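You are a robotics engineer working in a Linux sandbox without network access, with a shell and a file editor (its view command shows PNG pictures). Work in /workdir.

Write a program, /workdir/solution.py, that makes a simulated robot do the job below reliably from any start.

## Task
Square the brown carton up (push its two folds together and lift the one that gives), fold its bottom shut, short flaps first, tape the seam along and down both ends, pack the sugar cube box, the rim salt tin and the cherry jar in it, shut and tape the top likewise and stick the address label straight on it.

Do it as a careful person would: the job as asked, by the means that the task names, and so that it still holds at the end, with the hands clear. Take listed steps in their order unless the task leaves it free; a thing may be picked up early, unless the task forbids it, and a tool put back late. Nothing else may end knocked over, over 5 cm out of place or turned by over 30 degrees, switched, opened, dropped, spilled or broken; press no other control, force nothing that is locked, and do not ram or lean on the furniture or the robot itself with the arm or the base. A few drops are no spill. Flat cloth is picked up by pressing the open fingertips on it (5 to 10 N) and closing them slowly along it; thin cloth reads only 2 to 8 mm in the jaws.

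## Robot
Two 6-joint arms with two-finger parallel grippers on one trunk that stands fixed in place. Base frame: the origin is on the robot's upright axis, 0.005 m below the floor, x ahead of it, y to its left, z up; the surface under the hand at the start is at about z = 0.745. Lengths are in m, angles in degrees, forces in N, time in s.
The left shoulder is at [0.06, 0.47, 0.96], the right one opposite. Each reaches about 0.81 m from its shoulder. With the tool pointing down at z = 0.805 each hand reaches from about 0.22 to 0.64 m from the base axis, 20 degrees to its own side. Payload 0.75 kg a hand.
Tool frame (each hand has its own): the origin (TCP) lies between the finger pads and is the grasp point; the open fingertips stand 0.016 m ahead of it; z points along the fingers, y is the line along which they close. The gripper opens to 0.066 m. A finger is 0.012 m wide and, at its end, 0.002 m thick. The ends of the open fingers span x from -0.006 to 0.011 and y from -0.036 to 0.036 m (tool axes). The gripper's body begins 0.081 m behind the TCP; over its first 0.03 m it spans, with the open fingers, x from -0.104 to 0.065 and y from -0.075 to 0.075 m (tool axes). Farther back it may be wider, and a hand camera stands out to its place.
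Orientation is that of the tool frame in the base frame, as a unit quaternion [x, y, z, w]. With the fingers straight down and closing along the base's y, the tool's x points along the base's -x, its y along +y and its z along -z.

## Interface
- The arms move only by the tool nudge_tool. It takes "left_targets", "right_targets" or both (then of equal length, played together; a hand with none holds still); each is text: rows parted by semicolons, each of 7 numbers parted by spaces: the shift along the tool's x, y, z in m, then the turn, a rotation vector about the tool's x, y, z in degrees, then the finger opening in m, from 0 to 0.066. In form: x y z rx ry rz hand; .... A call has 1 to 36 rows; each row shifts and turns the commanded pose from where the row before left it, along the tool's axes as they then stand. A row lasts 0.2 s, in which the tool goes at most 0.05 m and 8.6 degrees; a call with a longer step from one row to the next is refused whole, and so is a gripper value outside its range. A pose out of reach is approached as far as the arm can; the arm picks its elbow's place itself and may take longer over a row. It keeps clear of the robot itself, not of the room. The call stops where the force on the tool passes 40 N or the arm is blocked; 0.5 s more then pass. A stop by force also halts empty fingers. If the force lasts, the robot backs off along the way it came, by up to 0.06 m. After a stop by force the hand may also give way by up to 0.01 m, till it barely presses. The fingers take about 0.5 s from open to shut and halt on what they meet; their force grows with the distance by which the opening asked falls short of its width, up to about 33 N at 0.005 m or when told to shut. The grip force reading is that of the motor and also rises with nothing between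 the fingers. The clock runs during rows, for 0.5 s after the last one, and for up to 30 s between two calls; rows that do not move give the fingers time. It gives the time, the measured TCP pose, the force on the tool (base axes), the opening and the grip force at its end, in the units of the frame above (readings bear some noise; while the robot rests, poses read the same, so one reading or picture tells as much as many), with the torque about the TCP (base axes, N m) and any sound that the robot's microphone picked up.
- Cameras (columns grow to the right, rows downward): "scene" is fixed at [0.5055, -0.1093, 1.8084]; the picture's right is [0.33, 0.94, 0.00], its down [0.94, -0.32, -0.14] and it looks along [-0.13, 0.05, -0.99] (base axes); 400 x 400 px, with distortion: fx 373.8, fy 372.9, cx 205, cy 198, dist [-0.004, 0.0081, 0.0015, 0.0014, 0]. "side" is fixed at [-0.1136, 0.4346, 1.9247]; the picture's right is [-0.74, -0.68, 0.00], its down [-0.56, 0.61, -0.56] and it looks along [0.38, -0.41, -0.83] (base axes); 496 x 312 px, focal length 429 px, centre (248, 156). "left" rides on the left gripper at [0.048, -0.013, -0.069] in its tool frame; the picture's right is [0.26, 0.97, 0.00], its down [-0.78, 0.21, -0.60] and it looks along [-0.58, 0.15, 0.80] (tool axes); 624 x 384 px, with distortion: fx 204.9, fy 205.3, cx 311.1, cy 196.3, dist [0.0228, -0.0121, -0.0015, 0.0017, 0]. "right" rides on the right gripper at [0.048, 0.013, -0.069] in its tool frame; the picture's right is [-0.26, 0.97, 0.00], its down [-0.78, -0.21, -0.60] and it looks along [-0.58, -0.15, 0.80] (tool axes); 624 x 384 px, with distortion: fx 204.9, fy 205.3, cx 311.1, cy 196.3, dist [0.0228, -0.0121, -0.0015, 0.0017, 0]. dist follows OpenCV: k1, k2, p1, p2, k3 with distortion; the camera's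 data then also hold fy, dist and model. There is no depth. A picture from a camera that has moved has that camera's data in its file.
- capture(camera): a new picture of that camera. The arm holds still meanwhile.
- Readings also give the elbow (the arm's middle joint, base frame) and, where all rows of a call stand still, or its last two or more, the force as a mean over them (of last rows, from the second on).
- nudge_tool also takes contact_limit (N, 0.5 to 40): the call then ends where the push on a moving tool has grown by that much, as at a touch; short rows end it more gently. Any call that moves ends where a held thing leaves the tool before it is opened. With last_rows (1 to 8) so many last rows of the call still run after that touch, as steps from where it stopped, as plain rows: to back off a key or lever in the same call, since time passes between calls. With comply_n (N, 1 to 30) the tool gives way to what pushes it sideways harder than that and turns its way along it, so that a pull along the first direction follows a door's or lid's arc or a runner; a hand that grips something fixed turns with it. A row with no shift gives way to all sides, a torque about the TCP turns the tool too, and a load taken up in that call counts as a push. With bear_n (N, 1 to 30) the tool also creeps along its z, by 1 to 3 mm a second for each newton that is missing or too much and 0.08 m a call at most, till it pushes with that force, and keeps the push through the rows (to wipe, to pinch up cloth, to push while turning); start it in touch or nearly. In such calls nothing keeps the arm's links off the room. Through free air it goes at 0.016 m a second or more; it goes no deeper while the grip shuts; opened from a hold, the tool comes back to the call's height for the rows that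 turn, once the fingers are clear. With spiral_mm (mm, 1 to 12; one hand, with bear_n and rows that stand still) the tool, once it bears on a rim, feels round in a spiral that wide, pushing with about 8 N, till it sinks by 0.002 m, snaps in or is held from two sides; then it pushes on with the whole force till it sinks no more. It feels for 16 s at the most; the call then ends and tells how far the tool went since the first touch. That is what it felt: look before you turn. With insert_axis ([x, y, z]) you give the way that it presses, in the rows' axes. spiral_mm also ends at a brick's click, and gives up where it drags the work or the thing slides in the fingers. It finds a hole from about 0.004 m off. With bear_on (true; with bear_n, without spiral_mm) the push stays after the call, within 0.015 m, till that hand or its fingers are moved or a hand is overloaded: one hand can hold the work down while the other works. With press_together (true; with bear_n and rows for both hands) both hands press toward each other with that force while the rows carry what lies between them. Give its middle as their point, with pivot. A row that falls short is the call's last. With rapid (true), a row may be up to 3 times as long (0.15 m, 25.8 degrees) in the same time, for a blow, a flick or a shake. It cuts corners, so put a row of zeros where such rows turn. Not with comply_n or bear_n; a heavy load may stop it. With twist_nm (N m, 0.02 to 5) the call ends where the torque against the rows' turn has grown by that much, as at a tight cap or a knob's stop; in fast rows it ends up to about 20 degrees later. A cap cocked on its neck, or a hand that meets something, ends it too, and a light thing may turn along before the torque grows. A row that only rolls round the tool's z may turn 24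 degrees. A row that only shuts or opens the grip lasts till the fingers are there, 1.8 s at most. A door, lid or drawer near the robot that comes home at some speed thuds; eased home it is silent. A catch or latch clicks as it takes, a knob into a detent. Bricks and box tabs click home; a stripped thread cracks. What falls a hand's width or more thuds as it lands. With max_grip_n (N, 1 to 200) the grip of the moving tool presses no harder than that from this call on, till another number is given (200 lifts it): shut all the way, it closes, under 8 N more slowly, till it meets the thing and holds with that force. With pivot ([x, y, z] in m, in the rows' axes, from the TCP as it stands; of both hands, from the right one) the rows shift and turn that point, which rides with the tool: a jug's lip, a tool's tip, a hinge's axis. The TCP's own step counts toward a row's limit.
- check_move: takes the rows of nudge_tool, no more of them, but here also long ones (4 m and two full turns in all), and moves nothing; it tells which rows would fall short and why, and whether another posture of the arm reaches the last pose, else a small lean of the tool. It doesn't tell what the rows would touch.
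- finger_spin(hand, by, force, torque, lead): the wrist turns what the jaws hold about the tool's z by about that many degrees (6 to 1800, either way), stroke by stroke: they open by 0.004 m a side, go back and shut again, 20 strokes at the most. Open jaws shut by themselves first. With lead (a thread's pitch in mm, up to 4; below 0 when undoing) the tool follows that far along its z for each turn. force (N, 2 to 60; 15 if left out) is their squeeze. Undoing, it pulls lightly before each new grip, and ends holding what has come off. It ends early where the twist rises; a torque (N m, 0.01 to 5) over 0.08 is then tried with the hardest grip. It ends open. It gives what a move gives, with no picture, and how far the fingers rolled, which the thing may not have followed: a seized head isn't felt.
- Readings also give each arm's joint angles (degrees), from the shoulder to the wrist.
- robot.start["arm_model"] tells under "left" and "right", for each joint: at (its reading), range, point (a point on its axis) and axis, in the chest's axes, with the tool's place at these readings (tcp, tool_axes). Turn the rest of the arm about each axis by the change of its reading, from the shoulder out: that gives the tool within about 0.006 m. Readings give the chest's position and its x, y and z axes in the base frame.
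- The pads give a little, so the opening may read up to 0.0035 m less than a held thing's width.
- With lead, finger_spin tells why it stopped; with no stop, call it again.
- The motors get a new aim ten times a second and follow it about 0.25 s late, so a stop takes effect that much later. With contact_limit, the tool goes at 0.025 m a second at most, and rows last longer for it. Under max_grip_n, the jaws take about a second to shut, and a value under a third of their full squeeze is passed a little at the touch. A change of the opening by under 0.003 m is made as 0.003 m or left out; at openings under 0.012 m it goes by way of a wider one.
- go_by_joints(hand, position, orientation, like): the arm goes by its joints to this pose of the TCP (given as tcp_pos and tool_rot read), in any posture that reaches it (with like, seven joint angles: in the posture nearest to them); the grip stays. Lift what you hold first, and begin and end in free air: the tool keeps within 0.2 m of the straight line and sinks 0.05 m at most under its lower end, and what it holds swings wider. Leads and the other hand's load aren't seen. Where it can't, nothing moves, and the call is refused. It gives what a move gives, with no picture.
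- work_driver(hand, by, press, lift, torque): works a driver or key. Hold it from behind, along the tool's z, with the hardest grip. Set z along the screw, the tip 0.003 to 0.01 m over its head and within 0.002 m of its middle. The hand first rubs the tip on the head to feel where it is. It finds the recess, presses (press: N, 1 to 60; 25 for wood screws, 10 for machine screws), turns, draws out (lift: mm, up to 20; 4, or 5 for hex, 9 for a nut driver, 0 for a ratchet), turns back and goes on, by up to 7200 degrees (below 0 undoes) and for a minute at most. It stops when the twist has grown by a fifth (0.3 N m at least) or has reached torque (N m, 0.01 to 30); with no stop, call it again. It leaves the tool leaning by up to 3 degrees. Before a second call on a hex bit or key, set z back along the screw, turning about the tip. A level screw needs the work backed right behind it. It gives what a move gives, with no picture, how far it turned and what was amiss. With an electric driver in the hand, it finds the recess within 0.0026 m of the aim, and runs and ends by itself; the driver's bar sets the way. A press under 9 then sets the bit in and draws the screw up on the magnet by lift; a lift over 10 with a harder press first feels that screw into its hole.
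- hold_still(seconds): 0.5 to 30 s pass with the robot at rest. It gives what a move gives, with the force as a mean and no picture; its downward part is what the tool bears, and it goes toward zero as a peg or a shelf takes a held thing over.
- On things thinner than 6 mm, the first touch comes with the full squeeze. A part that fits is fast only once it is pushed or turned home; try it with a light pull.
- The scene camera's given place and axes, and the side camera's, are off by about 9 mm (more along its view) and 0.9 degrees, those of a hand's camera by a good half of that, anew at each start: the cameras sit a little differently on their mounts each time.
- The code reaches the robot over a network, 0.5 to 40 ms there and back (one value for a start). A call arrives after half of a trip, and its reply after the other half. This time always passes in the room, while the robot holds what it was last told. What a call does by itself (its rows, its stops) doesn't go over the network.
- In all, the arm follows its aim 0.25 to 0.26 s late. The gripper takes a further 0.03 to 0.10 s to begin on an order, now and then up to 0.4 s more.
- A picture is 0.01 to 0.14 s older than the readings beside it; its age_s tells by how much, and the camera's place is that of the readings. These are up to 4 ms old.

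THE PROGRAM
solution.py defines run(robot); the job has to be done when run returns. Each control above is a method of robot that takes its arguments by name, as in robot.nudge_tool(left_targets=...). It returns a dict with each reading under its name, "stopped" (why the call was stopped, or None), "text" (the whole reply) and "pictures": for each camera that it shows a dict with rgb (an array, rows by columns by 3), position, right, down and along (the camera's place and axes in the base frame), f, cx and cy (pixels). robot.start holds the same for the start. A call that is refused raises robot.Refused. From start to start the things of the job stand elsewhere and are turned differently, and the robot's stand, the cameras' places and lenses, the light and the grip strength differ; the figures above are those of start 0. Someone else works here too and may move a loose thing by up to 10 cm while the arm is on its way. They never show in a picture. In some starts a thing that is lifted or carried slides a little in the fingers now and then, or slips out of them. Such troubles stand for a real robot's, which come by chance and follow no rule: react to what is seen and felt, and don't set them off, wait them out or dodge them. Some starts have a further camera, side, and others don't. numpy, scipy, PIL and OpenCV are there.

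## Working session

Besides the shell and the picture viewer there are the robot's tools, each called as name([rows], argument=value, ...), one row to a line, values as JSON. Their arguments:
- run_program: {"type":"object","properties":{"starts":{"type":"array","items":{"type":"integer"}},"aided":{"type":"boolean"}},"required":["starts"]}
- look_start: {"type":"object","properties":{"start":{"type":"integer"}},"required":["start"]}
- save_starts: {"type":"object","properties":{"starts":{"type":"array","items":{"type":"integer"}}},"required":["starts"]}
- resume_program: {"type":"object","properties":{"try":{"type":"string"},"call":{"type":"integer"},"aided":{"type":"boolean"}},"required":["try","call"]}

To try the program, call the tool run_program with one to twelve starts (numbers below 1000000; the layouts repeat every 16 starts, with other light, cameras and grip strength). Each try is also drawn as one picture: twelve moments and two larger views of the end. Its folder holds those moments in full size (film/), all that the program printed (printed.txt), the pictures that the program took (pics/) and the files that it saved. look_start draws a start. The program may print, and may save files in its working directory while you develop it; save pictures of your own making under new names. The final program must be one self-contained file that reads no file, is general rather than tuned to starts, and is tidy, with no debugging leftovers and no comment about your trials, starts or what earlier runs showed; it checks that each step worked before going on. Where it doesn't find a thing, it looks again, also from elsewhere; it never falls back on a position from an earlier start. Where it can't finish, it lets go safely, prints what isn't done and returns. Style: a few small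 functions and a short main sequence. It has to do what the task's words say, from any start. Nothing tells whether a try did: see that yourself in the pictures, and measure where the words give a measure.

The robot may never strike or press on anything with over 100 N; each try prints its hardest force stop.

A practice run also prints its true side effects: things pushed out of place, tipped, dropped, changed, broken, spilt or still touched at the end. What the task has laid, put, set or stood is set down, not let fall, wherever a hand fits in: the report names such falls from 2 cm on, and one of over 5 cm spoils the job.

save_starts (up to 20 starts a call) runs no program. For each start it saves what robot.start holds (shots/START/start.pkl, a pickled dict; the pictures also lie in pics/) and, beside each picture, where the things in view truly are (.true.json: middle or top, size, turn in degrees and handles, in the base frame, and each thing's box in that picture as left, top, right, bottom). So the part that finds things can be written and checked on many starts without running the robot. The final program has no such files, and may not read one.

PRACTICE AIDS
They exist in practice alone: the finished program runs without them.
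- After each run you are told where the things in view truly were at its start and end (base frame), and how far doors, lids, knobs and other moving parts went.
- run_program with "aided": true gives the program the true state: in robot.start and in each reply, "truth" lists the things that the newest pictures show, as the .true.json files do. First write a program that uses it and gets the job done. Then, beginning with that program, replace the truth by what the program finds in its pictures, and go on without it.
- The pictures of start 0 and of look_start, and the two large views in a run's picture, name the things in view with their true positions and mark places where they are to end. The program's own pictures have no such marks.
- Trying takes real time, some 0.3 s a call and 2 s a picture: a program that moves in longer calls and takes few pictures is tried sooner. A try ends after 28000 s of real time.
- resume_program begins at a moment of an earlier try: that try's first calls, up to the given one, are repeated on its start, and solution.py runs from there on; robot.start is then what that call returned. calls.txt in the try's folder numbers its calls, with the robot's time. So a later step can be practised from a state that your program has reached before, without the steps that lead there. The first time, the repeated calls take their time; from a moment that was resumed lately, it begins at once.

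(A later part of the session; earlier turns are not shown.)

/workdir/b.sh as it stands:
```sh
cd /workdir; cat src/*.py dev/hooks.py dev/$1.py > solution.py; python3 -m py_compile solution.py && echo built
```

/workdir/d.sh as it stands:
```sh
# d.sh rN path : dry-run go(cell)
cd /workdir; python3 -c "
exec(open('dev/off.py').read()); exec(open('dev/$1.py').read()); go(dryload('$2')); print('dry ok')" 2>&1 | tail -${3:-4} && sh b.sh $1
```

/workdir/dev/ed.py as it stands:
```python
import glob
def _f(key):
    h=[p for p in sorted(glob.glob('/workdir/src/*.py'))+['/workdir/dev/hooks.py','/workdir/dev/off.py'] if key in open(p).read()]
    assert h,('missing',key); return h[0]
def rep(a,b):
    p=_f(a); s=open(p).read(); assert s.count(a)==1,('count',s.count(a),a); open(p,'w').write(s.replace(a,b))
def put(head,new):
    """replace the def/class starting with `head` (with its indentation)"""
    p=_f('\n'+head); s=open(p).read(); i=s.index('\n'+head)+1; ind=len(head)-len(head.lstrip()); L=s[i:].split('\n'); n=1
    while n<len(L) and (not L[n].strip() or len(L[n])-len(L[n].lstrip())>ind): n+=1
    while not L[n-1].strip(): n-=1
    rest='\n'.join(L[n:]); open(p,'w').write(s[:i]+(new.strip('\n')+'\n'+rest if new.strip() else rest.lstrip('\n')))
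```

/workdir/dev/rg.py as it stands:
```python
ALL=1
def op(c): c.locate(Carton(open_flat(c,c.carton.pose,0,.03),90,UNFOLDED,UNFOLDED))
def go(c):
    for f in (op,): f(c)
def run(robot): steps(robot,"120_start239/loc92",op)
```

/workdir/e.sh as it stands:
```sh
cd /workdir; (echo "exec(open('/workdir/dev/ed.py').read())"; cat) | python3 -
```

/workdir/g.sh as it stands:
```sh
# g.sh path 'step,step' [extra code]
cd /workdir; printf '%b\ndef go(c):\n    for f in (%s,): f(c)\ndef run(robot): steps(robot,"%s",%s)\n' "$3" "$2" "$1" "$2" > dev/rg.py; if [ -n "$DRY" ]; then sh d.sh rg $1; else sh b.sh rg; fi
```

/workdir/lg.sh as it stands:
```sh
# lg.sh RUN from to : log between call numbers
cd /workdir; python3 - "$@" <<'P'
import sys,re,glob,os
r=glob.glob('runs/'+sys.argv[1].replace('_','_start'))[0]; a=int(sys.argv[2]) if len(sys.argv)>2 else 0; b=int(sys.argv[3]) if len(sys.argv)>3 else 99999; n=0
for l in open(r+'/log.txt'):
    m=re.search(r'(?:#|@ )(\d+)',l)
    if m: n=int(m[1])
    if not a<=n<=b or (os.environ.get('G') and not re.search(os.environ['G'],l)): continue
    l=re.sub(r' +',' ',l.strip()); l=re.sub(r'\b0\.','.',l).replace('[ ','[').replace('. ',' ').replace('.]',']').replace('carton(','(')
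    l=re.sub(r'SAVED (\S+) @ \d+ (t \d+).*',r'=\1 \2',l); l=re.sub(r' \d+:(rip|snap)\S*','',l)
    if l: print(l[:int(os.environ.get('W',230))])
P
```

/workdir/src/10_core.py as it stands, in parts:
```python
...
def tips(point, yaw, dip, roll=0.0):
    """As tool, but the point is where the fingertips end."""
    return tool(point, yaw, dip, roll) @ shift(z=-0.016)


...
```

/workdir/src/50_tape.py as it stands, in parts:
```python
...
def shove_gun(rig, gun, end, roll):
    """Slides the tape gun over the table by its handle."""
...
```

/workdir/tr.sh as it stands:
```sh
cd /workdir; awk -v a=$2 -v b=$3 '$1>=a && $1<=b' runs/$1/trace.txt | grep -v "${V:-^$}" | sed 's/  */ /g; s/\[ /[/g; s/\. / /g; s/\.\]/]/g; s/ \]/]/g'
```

resume_program(try="120_start239", call=92, aided=true)

```text
start 239: the program ran to its end; ended at 221 s after 64 calls; force stops 0; side effects: none; picture: runs/124_start239/film.png
truly, at the start (base frame, m): brown carton middle [0.339, -0.169, 0.743], turned -97.0 degrees; sugar cube box middle [0.498, 0.117, 0.758], turned 112.0 degrees; brown carton inside top [0.289, -0.163, 0.83], turned -97.0 degrees; rim salt tin middle [0.511, -0.024, 0.758], turned -62.0 degrees; cherry jar middle [0.355, 0.08, 0.771], turned 146.0 degrees; address label middle [0.602, 0.111, 0.816], turned -109.0 degrees; brown carton left wall middle [0.343, -0.134, 0.75], turned to 2.0 degrees (shut 90.0, open 0.0); brown carton left top flap middle [0.437, -0.145, 0.75], turned to 0.0 degrees (shut 90.0, open 0.0); brown carton front top flap middle [0.437, -0.181, 0.743], turned to 0.0 degrees (shut 90.0, open 0.0); brown carton back wall middle [0.318, -0.337, 0.753], turned to 178.0 degrees (shut 90.0, open 0.0); brown carton left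 bottom flap middle [0.249, -0.122, 0.75], turned to 0.0 degrees (shut 90.0, open 0.0); brown carton front bottom flap middle [0.241, -0.157, 0.743], turned to 0.0 degrees (shut 90.0, open 0.0); brown carton back top flap middle [0.416, -0.349, 0.753], turned to 0.0 degrees (shut 90.0, open 0.0); brown carton back bottom flap middle [0.22, -0.325, 0.753], turned to 0.0 degrees (shut 90.0, open 0.0); label feeder middle [0.626, 0.103, 0.779], turned -109.0 degrees
truly, at the end (base frame, m): brown carton middle [0.375, -0.194, 0.743], turned -96.0 degrees; sugar cube box middle [0.498, 0.117, 0.758], turned 112.0 degrees; rim salt tin middle [0.512, -0.02, 0.758], turned -60.0 degrees; cherry jar middle [0.355, 0.08, 0.771], turned 146.0 degrees; address label middle [0.602, 0.111, 0.816], turned -109.0 degrees; brown carton back bottom flap middle [0.274, -0.208, 0.915], turned to 0.0 degrees (shut 90.0, open 0.0); brown carton back wall middle [0.372, -0.219, 0.915], turned to 98.3 degrees (shut 90.0, open 0.0); brown carton right bottom flap middle [0.266, -0.317, 0.828], turned to -0.0 degrees (shut 90.0, open 0.0); brown carton left bottom flap middle [0.293, -0.075, 0.829], turned to 0.0 degrees (shut 90.0, open 0.0); brown carton left wall middle [0.387, -0.085, 0.829], turned to 81.7 degrees (shut 90.0, open 0.0); brown carton right wall middle [0.36, -0.328, 0.829], turned to 81.7 degrees (shut 90.0, open 0.0); brown carton back top flap middle [0.47, -0.23, 0.915], turned to 0.3 degrees (shut 90.0, open 0.0); brown carton left top flap middle [0.481, -0.096, 0.829], turned to 0.0 degrees (shut 90.0, open 0.0); brown carton right top flap middle [0.454, -0.338, 0.828], turned to -0.0 degrees (shut 90.0, open 0.0); brown carton front bottom flap middle [0.277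, -0.184, 0.743], turned to 0.0 degrees (shut 90.0, open 0.0)
truly, parts that move: brown carton left wall turns from 90 (shut) to 0 (open) degrees: 2 at the start, 2 to 135 on the way, 81.7 at the end; brown carton left top flap turns from 90 (shut) to 0 (open) degrees: 0 at the start, 0 to 0 on the way, 0 at the end; brown carton front top flap turns from 90 (shut) to 0 (open) degrees: 0 at the start, 0 to 0 on the way, 0 at the end; brown carton back wall turns from 90 (shut) to 0 (open) degrees: 178 at the start, 45 to 178 on the way, 98.3 at the end; brown carton left bottom flap turns from 90 (shut) to 0 (open) degrees: 0 at the start, 0 to 0 on the way, 0 at the end; brown carton front bottom flap turns from 90 (shut) to 0 (open) degrees: 0 at the start, 0 to 0 on the way, 0 at the end; brown carton back top flap turns from 90 (shut) to 0 (open) degrees: 0 at the start, 0 to 0.3 on the way, 0.3 at the end; brown carton back bottom flap turns from 90 (shut) to 0 (open) degrees: 0 at the start, 0 to 0 on the way, 0 at the end
```

```bash
cd /workdir && W=120 sh lg.sh 124_239; sh tr.sh 124_start239 120 150 | grep open_fl
```

```text
touch l -.7 touch r .8#114 reach r[-1 -6 -2] err [-1 16 -4] yaw -.6 th 2 fl 0 ? 0 0 | 0 ? 0 0
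#116 reach r[1 -7 1] err [ 23 11] yaw -.6 th 12 fl 0 0 0 0 | 0 ? 0 0
#119 reach r[2 -6 ] err [1 23 2] yaw -.6 th 22 fl 0 0 0 0 | 0 ? 0 0
#121 open_f l[8 7 3] r[2 -4 1] err [-8 15 -3] yaw .4 th 46 fl 0 0 0 0 | 0 ? 0 0
#123 open_f l[8 5 3] r[1 -3 1] err [-12 8 -4] yaw 1.4 th 52 fl 0 0 0 0 | 0 ? 0 0
#125 open_f l[6 6 1] r[2 -4 -1] err [-12 1 -4] yaw 1.4 th 63 fl 0 0 0 0 | 0 ? 0 0
#127 open_f l[4 6 -3] r[1 -4 -] err [-12 -6 1] yaw .4 th 70 fl 0 0 0 0 | 0 ? 0 0
#129 open_f l[7 6 -1] r[1 -4 -3] err [-10 -11 ] yaw .4 th 80 fl 0 0 0 0 | 0 ? 0 0
#131 open_f l[5 4 -2] r[2 -4 -3] err [-8 -22 ] yaw -.6 th 92 fl 0 0 0 0 | 0 ? 0 0
#133 open_f l[3 5 -5] r[3 -4 -2] err [-8 -22 1] yaw -.6 th 98 fl 0 0 0 0 | 0 ? 0 0
#135 open_f l[3 6 -6] r[3 -4 -2] err [-9 -27 1] yaw .4 th 106 fl 0 0 0 0 | 0 ? 0 0
#137 open_f l[ 5 -7] r[2 -3 -2] err [-9 -27 1] yaw .4 th 111 fl 0 0 0 0 | 0 ? 0 0
#139 open_f l[2 5 -3] r[1 -4 -3] err [-10 -22 -4] yaw .4 th 115 fl 0 0 0 0 | 0 ? 0 0
#143 bend_p l[-1 1 -1] err [-10 -22 -4] yaw .4 th 116 fl 0 0 0 0 | 0 ? 0 0
#145 bend_p r[1 -2 1] err [-8 -21 -4] yaw .4 th 135 fl ? 0 0 0 | 0 0 0 0
#147 bend_p r[1 - -1] err [-8 -19 -4] yaw .4 th 82 fl 0 0 0 0 | 0 ? 0 0
#156 LOC (.375 -.204 -96) moved (.008 -.007 1) skew 7 hits [185] err [3 -1 -5] yaw -.7 roll 90 tilt -.0 th 82 fl 0 0 0 0
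=op156 t 221
120 open_flat l[400 -32 768] e[8.5 5.9 2.6] f[11 -11 -5] w29.7 r[372 -370 887] e[1.1 -4.1 1] f[-1 -4 -10] w66.1
122 open_flat l[395 -42 772] e[8.6 4.5 3.2] f[-2 13 6] w29.7 r[368 -363 896] e[1 -3.4 1.1] f[-3 -5 -8] w66.1
124 open_flat l[393 -49 782] e[6.6 4.8 0.9] f[10 -13 -4] w29.7 r[367 -341 914] e[1.1 -3.8 -0.7] f[0 -4 -9] w66.1
126 open_flat l[393 -53 792] e[5 5.5 -2.8] f[10 -15 -6] w30.0 r[369 -318 926] e[1 -4 -0.4] f[-1 -4 -9] w66.1
128 open_flat l[397 -56 808] e[7.5 5 -1.4] f[0 3 -8] w29.7 r[371 -300 930] e[1 -4.3 -2.8] f[-13 -9 0] w66.1
130 open_flat l[393 -55 824] e[5.2 3.3 -2.1] f[13 -12 -9] w30.0 r[374 -281 931] e[1.6 -4.1 -3] f[-12 -10 0] w66.1
132 open_flat l[395 -47 831] e[3.2 4.8 -5.5] f[12 -11 -9] w30.0 r[376 -264 931] e[2.3 -4.7 -2.3] f[-12 -9 0] w66.1
134 open_flat l[398 -40 829] e[3.8 5.2 -5.9] f[13 -12 -9] w30.0 r[377 -247 927] e[2.2 -4.1 -2.3] f[-12 -9 0] w66.1
136 open_flat l[395 -34 823] e[0.6 4.6 -7.2] f[11 -11 -10] w30.0 r[378 -235 922] e[1.9 -3.5 -1.8] f[-11 -10 0] w66.1
138 open_flat l[401 -27 823] e[2.3 4.4 -2.7] f[2 0 2] w30.0 r[379 -223 913] e[0.7 -3.6 -2.7] f[-13 -10 -1] w66.1
```

```bash
cd /workdir && sh e.sh <<'E'
rep("def shove_gun(rig, gun, end, roll):","def shove_gun(rig, gun, end, dip, roll):")
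rep("tips([-0.052, -0.019, 0.018], 0, 90, roll)","tips([-0.052, -0.019, 0.018], 0, dip, roll)")
rep("[(shove_gun, thing, end, roll) for roll in (0, 180)]","[(shove_gun, thing, end, *slant) for slant in ((90, 0), (90, 180), (60, 180))]")
rep('''        """Finds the carton near where it should be, in the one of these shapes that fits best."""''','''        """Finds the carton near where it should be, in the first of these shapes unless another fits clearly better."""''')
rep("best = np.argmax([hits for *_, hits in fits])","best = np.argmax([hits * (0.87 if i else 1) for i, (*_, hits) in enumerate(fits)])")
E
ls runs/120_start229/*.pkl | sed 's/.*\///' | tr '\n' ' '; ls runs/120_start236/*.pkl | sed 's/.*\///' | tr '\n' ' '; grep -h -o "hits \[[0-9]*, [0-9]*\].*th [0-9]*" runs/11[67]_*/log.txt runs/120_*/log.txt | sed 's/err.*roll/roll/; s/tilt.*th/th/; s/hits //' | tr '\n' ';'
```

```text
crease195.pkl crease583.pkl fail461.pkl fail496.pkl fail795.pkl fail820.pkl fail845.pkl fail870.pkl fail895.pkl joints.pkl label787.pkl loc130.pkl loc161.pkl loc178.pkl loc195.pkl loc222.pkl loc256.pkl loc317.pkl loc347.pkl loc377.pkl loc426.pkl loc46.pkl loc481.pkl loc513.pkl loc539.pkl loc566.pkl loc583.pkl loc612.pkl loc646.pkl loc716.pkl loc787.pkl loc812.pkl loc83.pkl loc837.pkl loc862.pkl loc887.pkl pack_one426.pkl pack_one539.pkl pack_one566.pkl place_for_taping222.pkl place_for_taping612.pkl shut256.pkl shut646.pkl square_up130.pkl stand_on_end161.pkl survey37.pkl tape317.pkl tape716.pkl turn_upright377.pkl views.pkl crease196.pkl fail397.pkl fail429.pkl fail480.pkl fail524.pkl fail574.pkl joints.pkl loc131.pkl loc162.pkl loc179.pkl loc196.pkl loc222.pkl loc256.pkl loc328.pkl loc356.pkl loc386.pkl loc414.pkl loc446.pkl loc46.pkl loc497.pkl loc547.pkl loc84.pkl place_for_taping222.pkl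 shut256.pkl square_up131.pkl stand_on_end162.pkl survey37.pkl tape328.pkl turn_upright386.pkl views.pkl [178, 65] roll 90 th 80;[235, 103] roll -0 th 90;[135, 25] roll 90 th 80;[241, 157] roll 0 th 89;[170, 61] roll 90 th 79;[218, 136] roll 0 th 89;[164, 60] roll 90 th 79;[233, 128] roll 0 th 89;[157, 76] roll 90 th 80;[50, 97] roll 27 th 86;[164, 64] roll 90 th 81;[238, 145] roll 0 th 88;[209, 70] roll 90 th 81;[239, 137] roll 0 th 90;[204, 42] roll 90 th 80;[258, 149] roll -0 th 88;[211, 62] roll 90 th 81;[204, 56] roll 0 th 88;[177, 48] roll 90 th 79;[234, 139] roll 0 th 87;[172, 67] roll 90 th 80;[213, 124] roll 0 th 88;[185, 63] roll 90 th 80;[238, 74] roll 0 th 88;[176, 36] roll 90 th 79;[250, 143] roll 0 th 90;[162, 39] roll 90 th 79;[241, 82] roll 0 th 88;[190, 90] roll 90 th 80;[243, 159] roll 0 th 88;[184, 49] roll 90 th 80;[237, 132] roll 0 th 89;[183, 57] roll 90 th 80;[190, 116] roll 0 th 88;[148, 65] roll 90 th 79;[223, 105] roll 0 th 87;[169, 63] roll 90 th 79;[220, 70] roll -0 th 88;[168, 50] roll 90 th 80;[223, 90] roll 0 th 87;[162, 56] roll 90 th 78;[210, 124] roll 0 th 89;[179, 49] roll 90 th 78;[234, 128] roll 0 th 87;[191, 89] roll 90 th 80;[249, 142] roll -0 th 88;[149, 39] roll 90 th 79;[213, 57] roll 0 th 88;[152, 60] roll 90 th 80;[207, 107] roll 0 th 88;[164, 60] roll 90 th 80;[192, 105] roll 0 th 89;[127, 6] roll 90 th 80;[215, 156] roll 0 th 89;[160, 43] roll 90 th 80;[181, 114] roll -0 th 89;[151, 42] roll 90 th 80;[224, 138] roll 0 th 89;[174, 37] roll 90 th 80;[225, 127] roll 0 th 89;[153, 64] roll 90 th 80;[221, 127] roll -0 th 87;[177, 63] roll 90 th 80;[210, 117] roll 0 th 89;[166, 38] roll 90 th 80;[271, 151] roll -0 th 88;[146, 39] roll 90 th 80;[179, 100] roll 0 th 89;[181, 72] roll 90 th 80;[249, 124] roll 0 th 88;[194, 72] roll 90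 th 79;[240, 153] roll 0 th 86;
```

```bash
cd /workdir && cat src/22_things.py; W=190 sh lg.sh 120_236 322 372
```

```text
# ---------------------------------------------------------------- the things of the job

LONG, WIDE, SHUT, UNFOLDED = 0.124, 0.089, 0.0585, 0.142
FLAT = np.array([(side * x, y, z) for side in (-1, 1) for x, y, z in (
    (0.141, 0.118, 0), (0.141, 0.118, 0.004), (0.137, 0.118, 0.007), (0.141, -0.052, 0.012),
    (0.141, -0.288, 0.013), (0.137, -0.288, 0.007), (0.141, -0.119, 0))])


class Thing:
    """Something on the table: its looks, the boxes that hold it, and its level pose once that is known."""

    def __init__(self, name, marks, boxes, pitch, yaws=ROUND):
        self.name, self.marks, self.boxes, self.pitch, self.yaws = name, marks, np.array(boxes), pitch, np.array(yaws)
        self.pose, self.round = None, yaws is ROUND

    @cached_property
    def points(self):
        return np.vstack([grid(*(np.linspace(low, high, 2 + int((high - low) / 0.05)) for low, high in box.T)) for box in self.boxes])

    def at(self, pose):
        """The same thing, imagined elsewhere."""
        other = copy.copy(self)
        other.pose = pose
        return other

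    def grown(self):
        return Thing(self.name, None, self.boxes + [[-0.008], [0.008]], None).at(self.pose)

    def spot(self, views, near, reach, yaw=None):
        """Looks for the thing within some reach of a point of the table, and near a yaw if one is given. False if it is not there."""
        steps, yaws = span(reach, self.pitch), self.yaws if yaw is None or self.round else yaw + span(20, 10)
        pose, score = search(views, self.marks, near[2], near[0] + steps, near[1] + steps, yaws)
        if score > 0.3:
            self.pose = pose
        return score > 0.3


class Carton(Thing):
    """The squared carton. In its own frame x runs along the seams and z toward the flaps that are next to shut;
    its ends lie `below` and `above` its middle, and it is rolled about x."""

    def __init__(self, pose, roll, below, above):
        self.roll, self.ends, self.skew = roll, (below, above), 0.0
        own = np.r_[grid((-LONG, LONG), (-0.084, 0.084), (0.004 - below, above - 0.004)), grid((-0.119, 0.119), (-WIDE, WIDE), (-below, above))]
        self.stance = shift(z=-apply(turn(X, roll), own)[:, 2].min()) @ turn(X, roll)
        self.corners, self.shear = apply(self.stance, own), np.outer(own[:, 1], X)
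        super().__init__("carton", None, [[self.corners.min(0), self.corners.max(0)]], None)
        self.pose = pose

    @property
    def frame(self):
        return self.pose @ self.stance


def known_things():
    drawings = [(u, v, 0) for v, row in ((0.225, (-0.14, -0.043, 0.055, 0.153)), (0.135, (-0.143, -0.045, 0.055)), (0.062, (-0.085, 0.103)))
                for u in row]
    board = shift(-0.0965) @ turn(Y, -62) @ turn(Z, -90)
    text, seam, handle = line(-0.027, 0.027, 0.0085, 0.034), line(-0.04, 0.04, -0.011, 0.034), line(-0.145, -0.04, -0.019, 0.045)
    things = {
        "flat": Thing("flat carton", [(*border(-0.142, 0.142, -0.29, 0.12, 0, gap), WARM, 0.25) for gap in (0.045, 0.02)],
                      [[(-0.142, -0.29, 0), (0.142, 0.12, 0.013)]], 0.02, range(-48, 49, 8)),
        "sugar": Thing("sugar cube box",
                       [(text, text + 0.011 * Y, RED, 0.12), (text, text - 0.011 * Y, RED, 0.12),
                        (seam + 0.007 * Y, seam, BRIGHT, 0.15), (seam - 0.008 * Y, seam, BRIGHT, 0.15),
                        (seam + 0.031 * Y, seam + 0.049 * Y, None, 0.12),
                        (*border(-0.045, 0.045, -0.025, 0.025, 0.034, 0.003), None, 0.15)],
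                       [[(-0.045, -0.025, 0), (0.045, 0.025, 0.034)]], 0.007, range(0, 360, 15)),
        "tin": Thing("rim salt tin",
                     [(arc(0.027, 0.017, 50), arc(0.045, 0, 80), GREEN, 0.25), (arc(0.027, 0.017, 50), arc(0.005, 0.034, 50), GREEN, 0.25),
                      (arc(0.0265, 0.026, 65), arc(0.023, 0.034, 70), GREEN, 0.2), (arc(0.026, 0.009, 65), arc(0.03, 0.001, 75), GREEN, 0.2),
                      (ring(0.024, 0.034), ring(0.029, 0.034), None, 0.2)],
                     [[(-0.027, -0.027, 0), (0.027, 0.027, 0.034)]], 0.008),
        "jar": Thing("cherry jar",
                     [(ring(0.008, 0.06), ring(0.042, 0.06), YELLOW, 0.5), (ring(0.016, 0.06), ring(0.034, 0.055), YELLOW, 0.5),
                      (ring(0.0205, 0.06), ring(0.0275, 0.056), YELLOW, 0.5)],
                     [[(-0.025, -0.025, 0), (0.025, 0.025, 0.06)]], 0.008),
        "feeder": Thing("label feeder",
                        [(grid([-0.005, 0.02, 0.04], [-0.027, 0.027], [0.075]), grid([-0.005, 0.02, 0.04], [-0.049, 0.049], [0.075]), BRIGHT, 0.8),
                         (grid([0.04], [-0.027, 0, 0.027], [0.075]), grid([0.071], [-0.045, 0, 0.045], [0.075]), BRIGHT, 0.8),
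                         (*border(-0.057, 0.057, -0.038, 0.038, 0.075, 0.003), BRIGHT, 0.7)],
                        [[(-0.033, -0.06, 0), (0.085, 0.06, 0.075)], [(-0.057, -0.038, 0.07), (0, 0.038, 0.075)]], 0.01, range(-90, 91, 10)),
        "gun": Thing("tape gun",
                     [(ring(0.018, 0.054, 0.036, 0.008), ring(0.075, 0.054, 0.036, 0.008), RED, 0.35),
                      (np.r_[handle, handle], np.r_[handle - 0.035 * Y, handle + 0.035 * Y], RED, 0.35),
                      (ring(0.033, 0.054, 0.036, 0.008), ring(0.042, 0.054, 0.036, 0.008), RED - YELLOW, 0.5),
                      (np.r_[handle - 0.007 * Y, handle + 0.007 * Y], np.r_[handle - 0.015 * Y, handle + 0.015 * Y], None, 0.4)],
                     [[(-0.154, -0.03, 0), (-0.02, -0.008, 0.045)], [(-0.022, -0.047, 0), (0.088, 0.063, 0.058)],
                      [(0.07, -0.063, 0), (0.154, 0.01, 0.058)]], 0.015, range(-90, 91, 8)),
        "leaflet": Thing("leaflet", [(apply(board, drawings), apply(board @ shift(*off), drawings), WARM, 0.3)
                                     for off in ((-0.045, 0.04), (0.045, -0.045), (0.05, 0.03), (-0.05, -0.035))],
                         [[(-0.0965 + 0.0235 * i, -0.21, 0), (0.0965, 0.21, 0.0442 * (i + 1))] for i in range(6)], 0.02, range(-40, 41, 8))}
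    things["flat"].corners, things["flat"].shear = FLAT, 0 * FLAT
    return things
#328 LOC (.381 -.185 -46) moved (.003 -.001 1) skew -2 hits [221] err [-1 2 -2] yaw .2 roll 0 tilt .0 th 92 fl 90 90 90 90 | 0 ? 1 0
shows .94
=tape328 t 592
?work_on_the_carton 1s [(.380 -.205 -82) 1] room 11; plan slide 0s room 12 [(.381 -.185 -46) (.380 -.205 -82) 1 30 25]
#342 felt roll 0 th 92 l[-124 -8 27] f21 r[134 -33 30 132 33 31] f23 lag 5
#344 felt roll 0 th 92 l[-123 -14 27] f14 r[135 -41 30 133 25 30] f21 lag 5
#346 carried roll 0 th 92 l[-122 -28 27] f20 r[137 -59 30 135 7 30] f16 lag 6
#356 LOC (.408 -.201 -84) moved (.000 .028 -2) skew -2 hits [204] err [-2  -2] yaw .2 roll 0 tilt .0 th 92 fl 89 89 90 90 | 0 0 0 ?
?turn_it_over 0s [(.408 -.201 -84)] room 6; plan roll_over 0s room 6 [(.408 -.201 -84) (.408 -.201 -84) [.006 -.036] .02 -.04]
#371 felt roll -0 th 92 l[-122 8 -35] f25 r[129 -10 -34 129 12 -34] f20 lag 7
```

```bash
cd /workdir && W=190 sh lg.sh 120_236 372 388; sh g.sh 120_start236/loc356 'up' 'def up(c): attempt(c,turn_upright)'
```

```text
#373 felt roll -0 th 92 l[-122 8 -34] f17 r[128 -10 -35 128 12 -35] f19 lag 7
#376 carried roll 91 th 92 l[-122 2 -33] f20 r[128 -2 -39 127 -2 -17] f13 lag 6
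#386 LOC (.405 -.203 -85) moved (.001 -.003 -0) skew -0 hits [139] err [-5 -31 -55] yaw .5 roll 90 tilt .0 th 92 fl 89 89 90 90 | 0 0 ? 0
shows .01
=turn_upright386 t 694
?move_good 0s no; plan move_it_away 0s room 12 [(.300 .060 90)]
plan remove 0s room 14 [move_good box(.383 .126 -149) (.300 .060 -90) 0 0 90]
spot box .82 (.385 .127 -149) [4 -2] -1
FAILED the hand does not hold the sugar cube box ['pack_one', 'pack', 'move_away', 'perform', 'remove', 'h', 'move_good', 'holds', 'require']
built
```

resume_program(try="120_start236", call=356, aided=true)

```text
start 236: the program ran to its end; ended at 694 s after 31 calls; force stops 0; side effects: none; picture: runs/125_start236/film.png
truly, at the start (base frame, m): brown carton middle [0.382, -0.264, 0.736], turned -102.0 degrees; sugar cube box middle [0.381, 0.129, 0.751], turned -148.0 degrees; brown carton inside top [0.334, -0.254, 0.823], turned -102.0 degrees; rim salt tin middle [0.513, 0.12, 0.751], turned 7.0 degrees; cherry jar middle [0.453, 0.032, 0.764], turned 77.0 degrees; address label middle [0.54, -0.016, 0.81], turned -102.0 degrees; brown carton left wall middle [0.389, -0.23, 0.743], turned to 2.0 degrees (shut 90.0, open 0.0); brown carton left bottom flap middle [0.296, -0.211, 0.743], turned to 0.0 degrees (shut 90.0, open 0.0); brown carton front bottom flap middle [0.285, -0.244, 0.736], turned to 0.0 degrees (shut 90.0, open 0.0); brown carton left top flap middle [0.482, -0.249, 0.743], turned to 0.0 degrees (shut 90.0, open 0.0); brown carton front top flap middle [0.479, -0.284, 0.736], turned to 0.0 degrees (shut 90.0, open 0.0); brown carton back wall middle [0.348, -0.431, 0.746], turned to 178.0 degrees (shut 90.0, open 0.0); brown carton back bottom flap middle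 [0.251, -0.411, 0.746], turned to 0.0 degrees (shut 90.0, open 0.0); label feeder middle [0.566, -0.021, 0.772], turned -102.0 degrees; brown carton back top flap middle [0.445, -0.451, 0.746], turned to 0.0 degrees (shut 90.0, open 0.0); leaflet middle [0.736, -0.424, 0.867], turned -102.0 degrees
truly, at the end (base frame, m): brown carton middle [0.499, -0.191, 0.792], turned -84.0 degrees; sugar cube box middle [0.381, 0.129, 0.751], turned -148.0 degrees; brown carton inside top [0.412, -0.2, 0.742], turned -84.0 degrees; rim salt tin middle [0.513, 0.12, 0.751], turned 7.0 degrees; cherry jar middle [0.453, 0.032, 0.764], turned 77.0 degrees; address label middle [0.543, -0.006, 0.81], turned -107.0 degrees; brown carton left top flap middle [0.4, -0.076, 0.887], turned to 0.0 degrees (shut 90.0, open 0.0); brown carton back top flap middle [0.326, -0.203, 0.891], turned to 0.9 degrees (shut 90.0, open 0.0); brown carton right top flap middle [0.424, -0.318, 0.887], turned to -0.0 degrees (shut 90.0, open 0.0); brown carton left wall middle [0.4, -0.076, 0.792], turned to 91.8 degrees (shut 90.0, open 0.0); brown carton front top flap middle [0.499, -0.191, 0.891], turned to 0.1 degrees (shut 90.0, open 0.0); brown carton back wall middle [0.325, -0.203, 0.792], turned to 88.2 degrees (shut 90.0, open 0.0); brown carton right wall middle [0.424, -0.318, 0.792], turned to 91.8 degrees (shut 90.0, open 0.0); brown carton left bottom flap middle [0.403, -0.119, 0.74], turned to 89.9 degrees (shut 90.0, open 0.0); brown carton right bottom flap middle [0.421, -0.275, 0.74], turned to 89.9 degrees (shut 90.0, open 0.0); brown carton back bottom flap middle [0.368, -0.198, 0.736], turned to 90.1 degrees (shut 90.0, open 0.0)
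truly, parts that move: brown carton left wall turns from 90 (shut) to 0 (open) degrees: 2 at the start, 2 to 135 on the way, 91.8 at the end; brown carton left bottom flap turns from 90 (shut) to 0 (open) degrees: 0 at the start, 0 to 106.9 on the way, 89.9 at the end; brown carton front bottom flap turns from 90 (shut) to 0 (open) degrees: 0 at the start, 0 to 90.3 on the way, 90.1 at the end; brown carton left top flap turns from 90 (shut) to 0 (open) degrees: 0 at the start, 0 to 0 on the way, 0 at the end; brown carton front top flap turns from 90 (shut) to 0 (open) degrees: 0 at the start, -0.2 to 2.6 on the way, 0.1 at the end; brown carton back wall turns from 90 (shut) to 0 (open) degrees: 178 at the start, 45 to 178 on the way, 88.2 at the end; brown carton back bottom flap turns from 90 (shut) to 0 (open) degrees: 0 at the start, -0.1 to 90.3 on the way, 90.1 at the end; brown carton back top flap turns from 90 (shut) to 0 (open) degrees: 0 at the start, -0.6 to 1.9 on the way, 0.9 at the end
```

```bash
cd /workdir && W=190 sh lg.sh 125_236
```

```text
?turn_it_over 0s [(.408 -.201 -84)] room 6; plan roll_over 0s room 6 [(.408 -.201 -84) (.408 -.201 -84) [.006 -.036] .02 -.04]
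#371 felt roll 0 th 92 l[-122 11 -35] f25 r[129 -8 -35 129 14 -35] f20 lag 6
#373 felt roll -0 th 92 l[-122 11 -34] f18 r[128 -8 -35 128 14 -35] f18 lag 6
#376 carried roll 177 th 92 l[-122 12 -29] f19 r[127 1 -32 127 23 -31] f13 lag 5
#386 LOC (.412 -.200 -85) moved (-.001 .005 -0) skew 2 hits [208, 150] err [-3 - -86] yaw .4 roll -180 tilt .0 th 92 fl 89 89 ? 90 | 0 0 0 0
shows .08
=up386 t 694
```

```bash
cd /workdir && sh g.sh 120_start236/loc386 'up' 'def up(c):\n    g=c.carton; c.locate(*(Carton(g.pose,r,UNFOLDED,SHUT) for r in (0,90))); c.let_go(c.right,c.left); c.locate(c.carton); attempt(c,turn_upright)'
```

```text
built
```

resume_program(try="120_start236", call=386, aided=true)

```text
start 236: the program ran to its end; ended at 903 s after 142 calls; force stops 0; side effects: none; picture: runs/126_start236/film.png
truly, at the start (base frame, m): brown carton middle [0.382, -0.264, 0.736], turned -102.0 degrees; sugar cube box middle [0.381, 0.129, 0.751], turned -148.0 degrees; brown carton inside top [0.334, -0.254, 0.823], turned -102.0 degrees; rim salt tin middle [0.513, 0.12, 0.751], turned 7.0 degrees; cherry jar middle [0.453, 0.032, 0.764], turned 77.0 degrees; address label middle [0.54, -0.016, 0.81], turned -102.0 degrees; brown carton left wall middle [0.389, -0.23, 0.743], turned to 2.0 degrees (shut 90.0, open 0.0); brown carton left bottom flap middle [0.296, -0.211, 0.743], turned to 0.0 degrees (shut 90.0, open 0.0); brown carton front bottom flap middle [0.285, -0.244, 0.736], turned to 0.0 degrees (shut 90.0, open 0.0); brown carton left top flap middle [0.482, -0.249, 0.743], turned to 0.0 degrees (shut 90.0, open 0.0); brown carton front top flap middle [0.479, -0.284, 0.736], turned to 0.0 degrees (shut 90.0, open 0.0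); brown carton back wall middle [0.348, -0.431, 0.746], turned to 178.0 degrees (shut 90.0, open 0.0); brown carton back bottom flap middle [0.251, -0.411, 0.746], turned to 0.0 degrees (shut 90.0, open 0.0); label feeder middle [0.566, -0.021, 0.772], turned -102.0 degrees; brown carton back top flap middle [0.445, -0.451, 0.746], turned to 0.0 degrees (shut 90.0, open 0.0); leaflet middle [0.736, -0.424, 0.867], turned -102.0 degrees
truly, at the end (base frame, m): brown carton middle [0.468, -0.191, 0.792], turned -80.0 degrees; sugar cube box middle [0.381, 0.129, 0.751], turned -148.0 degrees; brown carton inside top [0.382, -0.206, 0.742], turned -80.0 degrees; rim salt tin middle [0.513, 0.12, 0.751], turned 7.0 degrees; cherry jar middle [0.453, 0.032, 0.764], turned 77.0 degrees; address label middle [0.543, -0.006, 0.81], turned -107.0 degrees; brown carton left top flap middle [0.361, -0.085, 0.887], turned to 1.4 degrees (shut 90.0, open 0.0); brown carton back top flap middle [0.297, -0.216, 0.891], turned to 1.1 degrees (shut 90.0, open 0.0); brown carton right top flap middle [0.403, -0.323, 0.887], turned to 1.3 degrees (shut 90.0, open 0.0); brown carton left wall middle [0.361, -0.083, 0.792], turned to 91.8 degrees (shut 90.0, open 0.0); brown carton front top flap middle [0.468, -0.191, 0.891], turned to 0.1 degrees (shut 90.0, open 0.0); brown carton back wall middle [0.296, -0.216, 0.792], turned to 88.2 degrees (shut 90.0, open 0.0); brown carton right wall middle [0.403, -0.324, 0.792], turned to 91.8 degrees (shut 90.0, open 0.0); brown carton left bottom flap middle [0.367, -0.126, 0.74], turned to 89.7 degrees (shut 90.0, open 0.0); brown carton back bottom flap middle [0.338, -0.208, 0.736], turned to 89.9 degrees (shut 90.0, open 0.0); brown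 carton right bottom flap middle [0.397, -0.281, 0.74], turned to 89.7 degrees (shut 90.0, open 0.0)
truly, parts that move: brown carton left wall turns from 90 (shut) to 0 (open) degrees: 2 at the start, 2 to 91.9 on the way, 91.8 at the end; brown carton left bottom flap turns from 90 (shut) to 0 (open) degrees: 0 at the start, 0 to 89.9 on the way, 89.7 at the end; brown carton front bottom flap turns from 90 (shut) to 0 (open) degrees: 0 at the start, 0 to 90.2 on the way, 89.9 at the end; brown carton left top flap turns from 90 (shut) to 0 (open) degrees: 0 at the start, 0 to 11.7 on the way, 1.4 at the end; brown carton front top flap turns from 90 (shut) to 0 (open) degrees: 0 at the start, 0 to 0.8 on the way, 0.1 at the end; brown carton back wall turns from 90 (shut) to 0 (open) degrees: 178 at the start, 88.2 to 178 on the way, 88.2 at the end; brown carton back bottom flap turns from 90 (shut) to 0 (open) degrees: 0 at the start, 0 to 90.2 on the way, 89.9 at the end; brown carton back top flap turns from 90 (shut) to 0 (open) degrees: 0 at the start, 0 to 1.2 on the way, 1.1 at the end
```

```bash
cd /workdir && W=190 sh lg.sh 126_236
```

```text
#395 LOC (.412 -.200 -84) moved (-.002 .007 0) skew 2 hits [205, 134] err [-3  -86] yaw .2 roll -180 tilt .0 th 92 fl 89 89 ? 90 | 0 0 0 1
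#412 LOC (.412 -.200 -84) moved (-.000 -.000 0) skew 2 hits [210] err [-3 1 -86] yaw .0 roll -180 tilt .0 th 92 fl 89 89 ? 90 | 0 0 0 1
?turn_it_over 0s no; ?work_on_the_carton 1s [(.380 -.205 -82) 1] room 11; plan slide 0s room 15 [(.412 -.200 -84) (.380 -.205 -82) 1 9 45]
#455 LOC (.419 -.213 -82) moved (.013 .006 2) skew 2 hits [187] err [-3  -86] yaw .4 roll -180 tilt -.0 th 92 fl 89 89 ? 90 | 1 0 0 1
?turn_it_over 0s no; ?work_on_the_carton 1s [(.380 -.205 -82) 1] room 11; plan slide 0s room 15 [(.419 -.213 -82) (.380 -.205 -82) 1 9 45]
#481 felt roll 180 th 92 l[-109 -1 -114] f22 r[121 44 -113 124 -22 -113] f7 lag 4
#483 felt roll 180 th 92 l[-110 - -115] f18 r[120 47 -116 123 -19 -116] f17 lag 4
#485 carried roll 180 th 92 l[-111 -1 -115] f16 r[120 47 -114 122 -19 -115] f16 lag 4
#495 LOC (.383 -.203 -80) moved (-.001 .004 2) skew 2 hits [177] err [-2 1 -86] yaw .3 roll 180 tilt .0 th 92 fl 89 89 90 90 | 1 1 0 1
?turn_it_over 0s [(.383 -.203 -80)] room 7; plan roll_over 0s room 13 [(.383 -.203 -80) (.383 -.203 -80) [.006 -.036] .02 -.04]
#510 felt roll 180 th 92 l[-122 -4 -49] f26 r[128 10 -49 129 -12 -50] f19 lag 6
#512 felt roll -180 th 92 l[-122 -5 -48] f17 r[128 11 -49 129 -11 -49] f19 lag 6
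#515 carried roll 180 th 92 l[-121 -4 -50] f25 r[127 -2 -23 126 20 -22] f15 lag 9
#525 LOC (.381 -.206 -81) moved (.002 -.003 -0) skew 2 hits [176, 134] err [-3 2 -86] yaw .5 roll -180 tilt -.0 th 92 fl 89 89 ? 89 | 1 1 0 1
shows .06
=up525 t 903
```

```bash
cd /workdir && X='def up(c):\n    g=c.carton; roll_over(c,g,Carton(g.pose@shift(y=-.03),90,*g.ends),(.006,-.036),.02,-.04); c.locate(*(Carton(g.pose,r,UNFOLDED,SHUT) for r in (0,90))); c.let_go(c.right,c.left); c.locate(c.carton); attempt(c,turn_upright)'; sh g.sh 120_start236/loc356 'up' "$X"
```

```text
built
```

resume_program(try="120_start236", call=356, aided=true)

```text
start 236: the program ran to its end; ended at 814 s after 109 calls; force stops 0; side effects: none; picture: runs/127_start236/film.png
truly, at the start (base frame, m): brown carton middle [0.382, -0.264, 0.736], turned -102.0 degrees; sugar cube box middle [0.381, 0.129, 0.751], turned -148.0 degrees; brown carton inside top [0.334, -0.254, 0.823], turned -102.0 degrees; rim salt tin middle [0.513, 0.12, 0.751], turned 7.0 degrees; cherry jar middle [0.453, 0.032, 0.764], turned 77.0 degrees; address label middle [0.54, -0.016, 0.81], turned -102.0 degrees; brown carton left wall middle [0.389, -0.23, 0.743], turned to 2.0 degrees (shut 90.0, open 0.0); brown carton left bottom flap middle [0.296, -0.211, 0.743], turned to 0.0 degrees (shut 90.0, open 0.0); brown carton front bottom flap middle [0.285, -0.244, 0.736], turned to 0.0 degrees (shut 90.0, open 0.0); brown carton left top flap middle [0.482, -0.249, 0.743], turned to 0.0 degrees (shut 90.0, open 0.0); brown carton front top flap middle [0.479, -0.284, 0.736], turned to 0.0 degrees (shut 90.0, open 0.0); brown carton back wall middle [0.348, -0.431, 0.746], turned to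 178.0 degrees (shut 90.0, open 0.0); brown carton back bottom flap middle [0.251, -0.411, 0.746], turned to 0.0 degrees (shut 90.0, open 0.0); label feeder middle [0.566, -0.021, 0.772], turned -102.0 degrees; brown carton back top flap middle [0.445, -0.451, 0.746], turned to 0.0 degrees (shut 90.0, open 0.0); leaflet middle [0.736, -0.424, 0.867], turned -102.0 degrees
truly, at the end (base frame, m): brown carton middle [0.417, -0.231, 0.792], turned -89.0 degrees; sugar cube box middle [0.381, 0.129, 0.751], turned -148.0 degrees; brown carton inside top [0.331, -0.231, 0.742], turned -89.0 degrees; rim salt tin middle [0.513, 0.12, 0.751], turned 7.0 degrees; cherry jar middle [0.453, 0.032, 0.764], turned 77.0 degrees; address label middle [0.543, -0.006, 0.81], turned -107.0 degrees; brown carton left top flap middle [0.329, -0.107, 0.887], turned to 0.0 degrees (shut 90.0, open 0.0); brown carton back top flap middle [0.244, -0.227, 0.891], turned to 1.1 degrees (shut 90.0, open 0.0); brown carton right top flap middle [0.332, -0.351, 0.887], turned to -0.0 degrees (shut 90.0, open 0.0); brown carton left wall middle [0.329, -0.107, 0.792], turned to 91.8 degrees (shut 90.0, open 0.0); brown carton front top flap middle [0.417, -0.231, 0.891], turned to 0.0 degrees (shut 90.0, open 0.0); brown carton back wall middle [0.244, -0.227, 0.792], turned to 88.2 degrees (shut 90.0, open 0.0); brown carton right wall middle [0.332, -0.351, 0.792], turned to 91.8 degrees (shut 90.0, open 0.0); brown carton left bottom flap middle [0.328, -0.15, 0.74], turned to 89.8 degrees (shut 90.0, open 0.0); brown carton right bottom flap middle [0.333, -0.307, 0.74], turned to 89.8 degrees (shut 90.0, open 0.0); brown carton back bottom flap middle [0.287, -0.226, 0.736], turned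 to 90.1 degrees (shut 90.0, open 0.0)
truly, parts that move: brown carton left wall turns from 90 (shut) to 0 (open) degrees: 2 at the start, 2 to 91.9 on the way, 91.8 at the end; brown carton left bottom flap turns from 90 (shut) to 0 (open) degrees: 0 at the start, 0 to 89.9 on the way, 89.8 at the end; brown carton front bottom flap turns from 90 (shut) to 0 (open) degrees: 0 at the start, 0 to 90.2 on the way, 90.1 at the end; brown carton left top flap turns from 90 (shut) to 0 (open) degrees: 0 at the start, 0 to 0 on the way, 0 at the end; brown carton front top flap turns from 90 (shut) to 0 (open) degrees: 0 at the start, 0 to 0.8 on the way, 0 at the end; brown carton back wall turns from 90 (shut) to 0 (open) degrees: 178 at the start, 88.2 to 178 on the way, 88.2 at the end; brown carton back bottom flap turns from 90 (shut) to 0 (open) degrees: 0 at the start, 0 to 90.2 on the way, 90.1 at the end; brown carton back top flap turns from 90 (shut) to 0 (open) degrees: 0 at the start, 0 to 1.1 on the way, 1.1 at the end
```

```bash
cd /workdir && W=190 sh lg.sh 127_236
```

```text
#371 felt roll -0 th 92 l[-121 11 -34] f26 r[128 -8 -34 128 14 -34] f20 lag 6
#373 felt roll 0 th 92 l[-122 11 -34] f18 r[129 -8 -35 129 14 -35] f18 lag 7
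#376 carried roll 90 th 92 l[-122 10 -33] f19 r[127 -3 -29 127 18 -29] f14 lag 5
#386 LOC (.385 -.204 -85) moved (.001 -.023 -1) skew -1 hits [146, 213] err [-3  -2] yaw .6 roll 90 tilt .0 th 92 fl 89 89 90 90 | 0 0 ? 1
#403 LOC (.386 -.204 -85) moved (.000 .000 0) skew -1 hits [212] err [-3 - -2] yaw .4 roll 90 tilt .0 th 92 fl 89 89 90 90 | 0 0 ? 1
?turn_it_over 0s no; ?work_on_the_carton 4s [(.320 -.230 -90) 1] room 5; plan slide 0s room 5 [(.386 -.204 -85) (.320 -.230 -90) 1 9 45]
#418 felt roll 90 th 92 l[-123 30 -3] f21 r[134 30 34 135 30 -32] f14 lag 7
#420 felt roll 90 th 92 l[-123 30 -3] f16 r[134 30 40 134 31 -26] f15 lag 7
#422 carried roll 90 th 92 l[-123 30 -2] f15 r[134 31 40 134 31 -26] f14 lag 7
#432 LOC (.323 -.230 -90) moved (-.000 .003 -0) skew -1 hits [223] err [-3 - -2] yaw .4 roll 90 tilt .0 th 92 fl 89 89 90 90 | 0 0 ? 1
?turn_it_over 0s [(.323 -.230 -90)] room 15; plan roll_over 0s room 15 [(.323 -.230 -90) (.323 -.230 -90) [.006 -.036] .02 0]
#448 felt roll 90 th 92 l[-122 9 -38] f27 r[127 -4 -35 127 18 -35] f21 lag 7
#450 felt roll 90 th 92 l[-122 8 -38] f16 r[127 -4 -34 128 18 -34] f20 lag 8
#452 carried roll 180 th 92 l[-122 10 -35] f27 r[127 -1 -39 126 20 -39] f17 lag 7
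#462 LOC (.330 -.230 -90) moved (.001 .007 0) skew 2 hits [201, 164] err [-1  -86] yaw .4 roll -180 tilt -.0 th 92 fl 89 89 ? 90 | 0 0 0 1
shows .15
=up462 t 814
```

```bash
cd /workdir && ls runs/120_start230/*.pkl | sed 's/.*\///' | grep -v loc | tr '\n' ' '; W=260 sh lg.sh 120_230 480 900 | grep -v "^#[0-9]* \(crease\|press\|run_t\|felt\|carried\)\|^spot" | head -50
```

```text
crease221.pkl crease584.pkl fail585.pkl fail603.pkl fail621.pkl fail639.pkl joints.pkl label881.pkl pack_one493.pkl pack_one540.pkl pack_one567.pkl place_for_taping248.pkl place_for_taping718.pkl return_gun900.pkl shut282.pkl shut752.pkl square_up134.pkl stand_on_end187.pkl survey37.pkl tape355.pkl tape812.pkl turn_upright446.pkl views.pkl #484 left box [2 2 ] yaw -1 w 59.9 60.1
#493 LOC (.380 -.184 -90) moved (-.000 -.000 0) skew 2 hits [178] err [-1 1 1] yaw -.2 roll 180 tilt -.0 th 92 fl 89 89 ? 90 | 1 1 0 1
=pack_one493 t 898
?move_good 0s no; plan move_it_away 1s room 12 [(.270 .030 0)]
plan remove 0s room 15 [move_good tin(.365 .333 0) (.270 .030 0) 0 0 90]
#510 left tin [-3  2] yaw 2 w 64.3 66.0
plan move_good 0s room 12 [tin(.270 .030 0) (.380 -.103 -90) 1 0 115 .23]
#531 left tin [3 1 ] yaw 2 w 64.3 63.9
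#540 LOC (.380 -.184 -90) moved (.000 -.000 -0) skew 2 hits [183] err [-1 1 1] yaw -.1 roll 180 tilt -.0 th 92 fl 89 89 ? 90 | 1 1 0 1
=pack_one540 t 991
?move_good 0s [jar(.359 .146 0) (.379 -.266 -150) 1 60 53 .23] room 12; plan move_good 0s room 12 [jar(.359 .146 0) (.379 -.266 -150) 1 60 53 .23]
#558 left jar [1 6 ] yaw 24 w 64.3 59.9
#567 LOC (.381 -.184 -91) moved (-.000 .001 -0) skew 2 hits [180] err [-1  1] yaw .0 roll 180 tilt -.0 th 92 fl 89 89 ? 90 | 1 1 0 1
=pack_one567 t 1053
?crease_short_flaps 0s [(.381 -.184 -91) 110 0] room 15; plan crease_short_flaps 0s room 15 [(.381 -.184 -91) 110 0]
#584 LOC (.383 -.188 -89) moved (.005 .003 1) skew 2 hits [180] err [-1 1 1] yaw -.2 roll -180 tilt -.0 th 92 fl 89 89 90 90 | 58 56 0 0
=crease584 t 1093
?work_on_the_carton 3s no; ?work_on_the_carton 3s no;
FAILED there is no room to work on the carton ['place_for_taping', 'bring_carton', 'make_room', 'choose', 'choose', 'rehearse']
#585 err [-1 1 1] yaw -.2 roll -180 tilt -.0 th 92 fl 89 89 90 ? | 58 56 0 0
=fail585 t 1093
#602 LOC (.384 -.188 -89) moved (-.000 .000 -0) skew 2 hits [173] err [-1  1] yaw -.2 roll -180 tilt -.0 th 92 fl 89 89 90 ? | 58 56 0 0
?work_on_the_carton 4s no; ?work_on_the_carton 4s no;
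FAILED there is no room to work on the carton ['place_for_taping', 'bring_carton', 'make_room', 'choose', 'choose', 'rehearse']
#603 err [-1  1] yaw -.2 roll -180 tilt -.0 th 92 fl 89 89 90 ? | 58 56 0 0
=fail603 t 1134
#620 LOC (.383 -.188 -89) moved (-.001 -.000 0) skew 2 hits [176] err [-1 1 1] yaw -.3 roll -180 tilt -.0 th 92 fl 89 89 90 ? | 58 56 0 0
?work_on_the_carton 4s no; ?work_on_the_carton 4s no;
FAILED there is no room to work on the carton ['place_for_taping', 'bring_carton', 'make_room', 'choose', 'choose', 'rehearse']
#621 err [-1 1 1] yaw -.3 roll -180 tilt -.0 th 92 fl 89 89 90 ? | 58 56 0 0
=fail621 t 1181
#638 LOC (.383 -.188 -89) moved (.000 -.000 -0) skew 2 hits [172] err [-1 1 1] yaw -.1 roll -180 tilt -.0 th 92 fl 89 89 90 ? | 58 56 0 0
?work_on_the_carton 5s no; ?work_on_the_carton 4s no;
FAILED there is no room to work on the carton ['place_for_taping', 'bring_carton', 'make_room', 'choose', 'choose', 'rehearse']
#639 err [-1 1 1] yaw -.1 roll -180 tilt -.0 th 92 fl 89 89 90 ? | 58 56 0 0
=fail639 t 1229
#656 LOC (.384 -.188 -89) moved (.000 .000 0) skew 2 hits [170] err [-1  1] yaw -.2 roll -180 tilt -.0 th 92 fl 89 89 90 ? | 58 56 0 0
?work_on_the_carton 7s no; ?work_on_the_carton 7s no; plan work_on_the_carton 4s room 5 [(.360 -.230 -64) .5]
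?work_on_the_carton 0s no; plan work_on_the_carton 4s room 5 [(.360 -.230 -64) .5]
plan slide 0s room -3 [(.384 -.188 -89) (.372 -.209 -77) -1 45 30]
#687 LOC (.373 -.211 -78) moved (.003 .001 -1) skew 2 hits [180] err [- 2 1] yaw .4 roll 180 tilt .0 th 92 fl 89 89 90 90 | 58 55 0 0
?work_on_the_carton 4s [(.360 -.230 -64) 1] room 8; plan slide 0s room 15 [(.373 -.211 -78) (.360 -.230 -64) 1 9 25]
#692 nudge_tool None the left wrist leant on something, up to 6 N
#718 LOC (.362 -.232 -63) moved (.002 .001 1) skew 2 hits [173] err [-1 1 1] yaw -.1 roll -180 tilt -.0 th 92 fl 89 89 90 90 | 58 55 0 0
?close 0s [(.362 -.232 -63)] room 12;=place_for_taping718 t 1407
#752 LOC (.370 -.226 -59) moved (-.001 .010 3) skew 1 hits [103] err [2 1 1] yaw .2 roll 180 tilt .0 th 92 fl 89 89 90 90 | 89 89 90 90
=shut752 t 1472
?room_to_tape 0s [(.370 -.226 -59) 118 0] room 4; ?take_gun 0s [gun(.391 -.580 19)] room 13; spot gun .91 (.404 -.582 19) [-3 2] 1
#764 gun believed [3 - 25] -15.8 true [6 -4 25] in -1.0 out -16.7 w 21.9
plan run_tape 0s room 9 [(.370 -.226 -59) 118 0]
```

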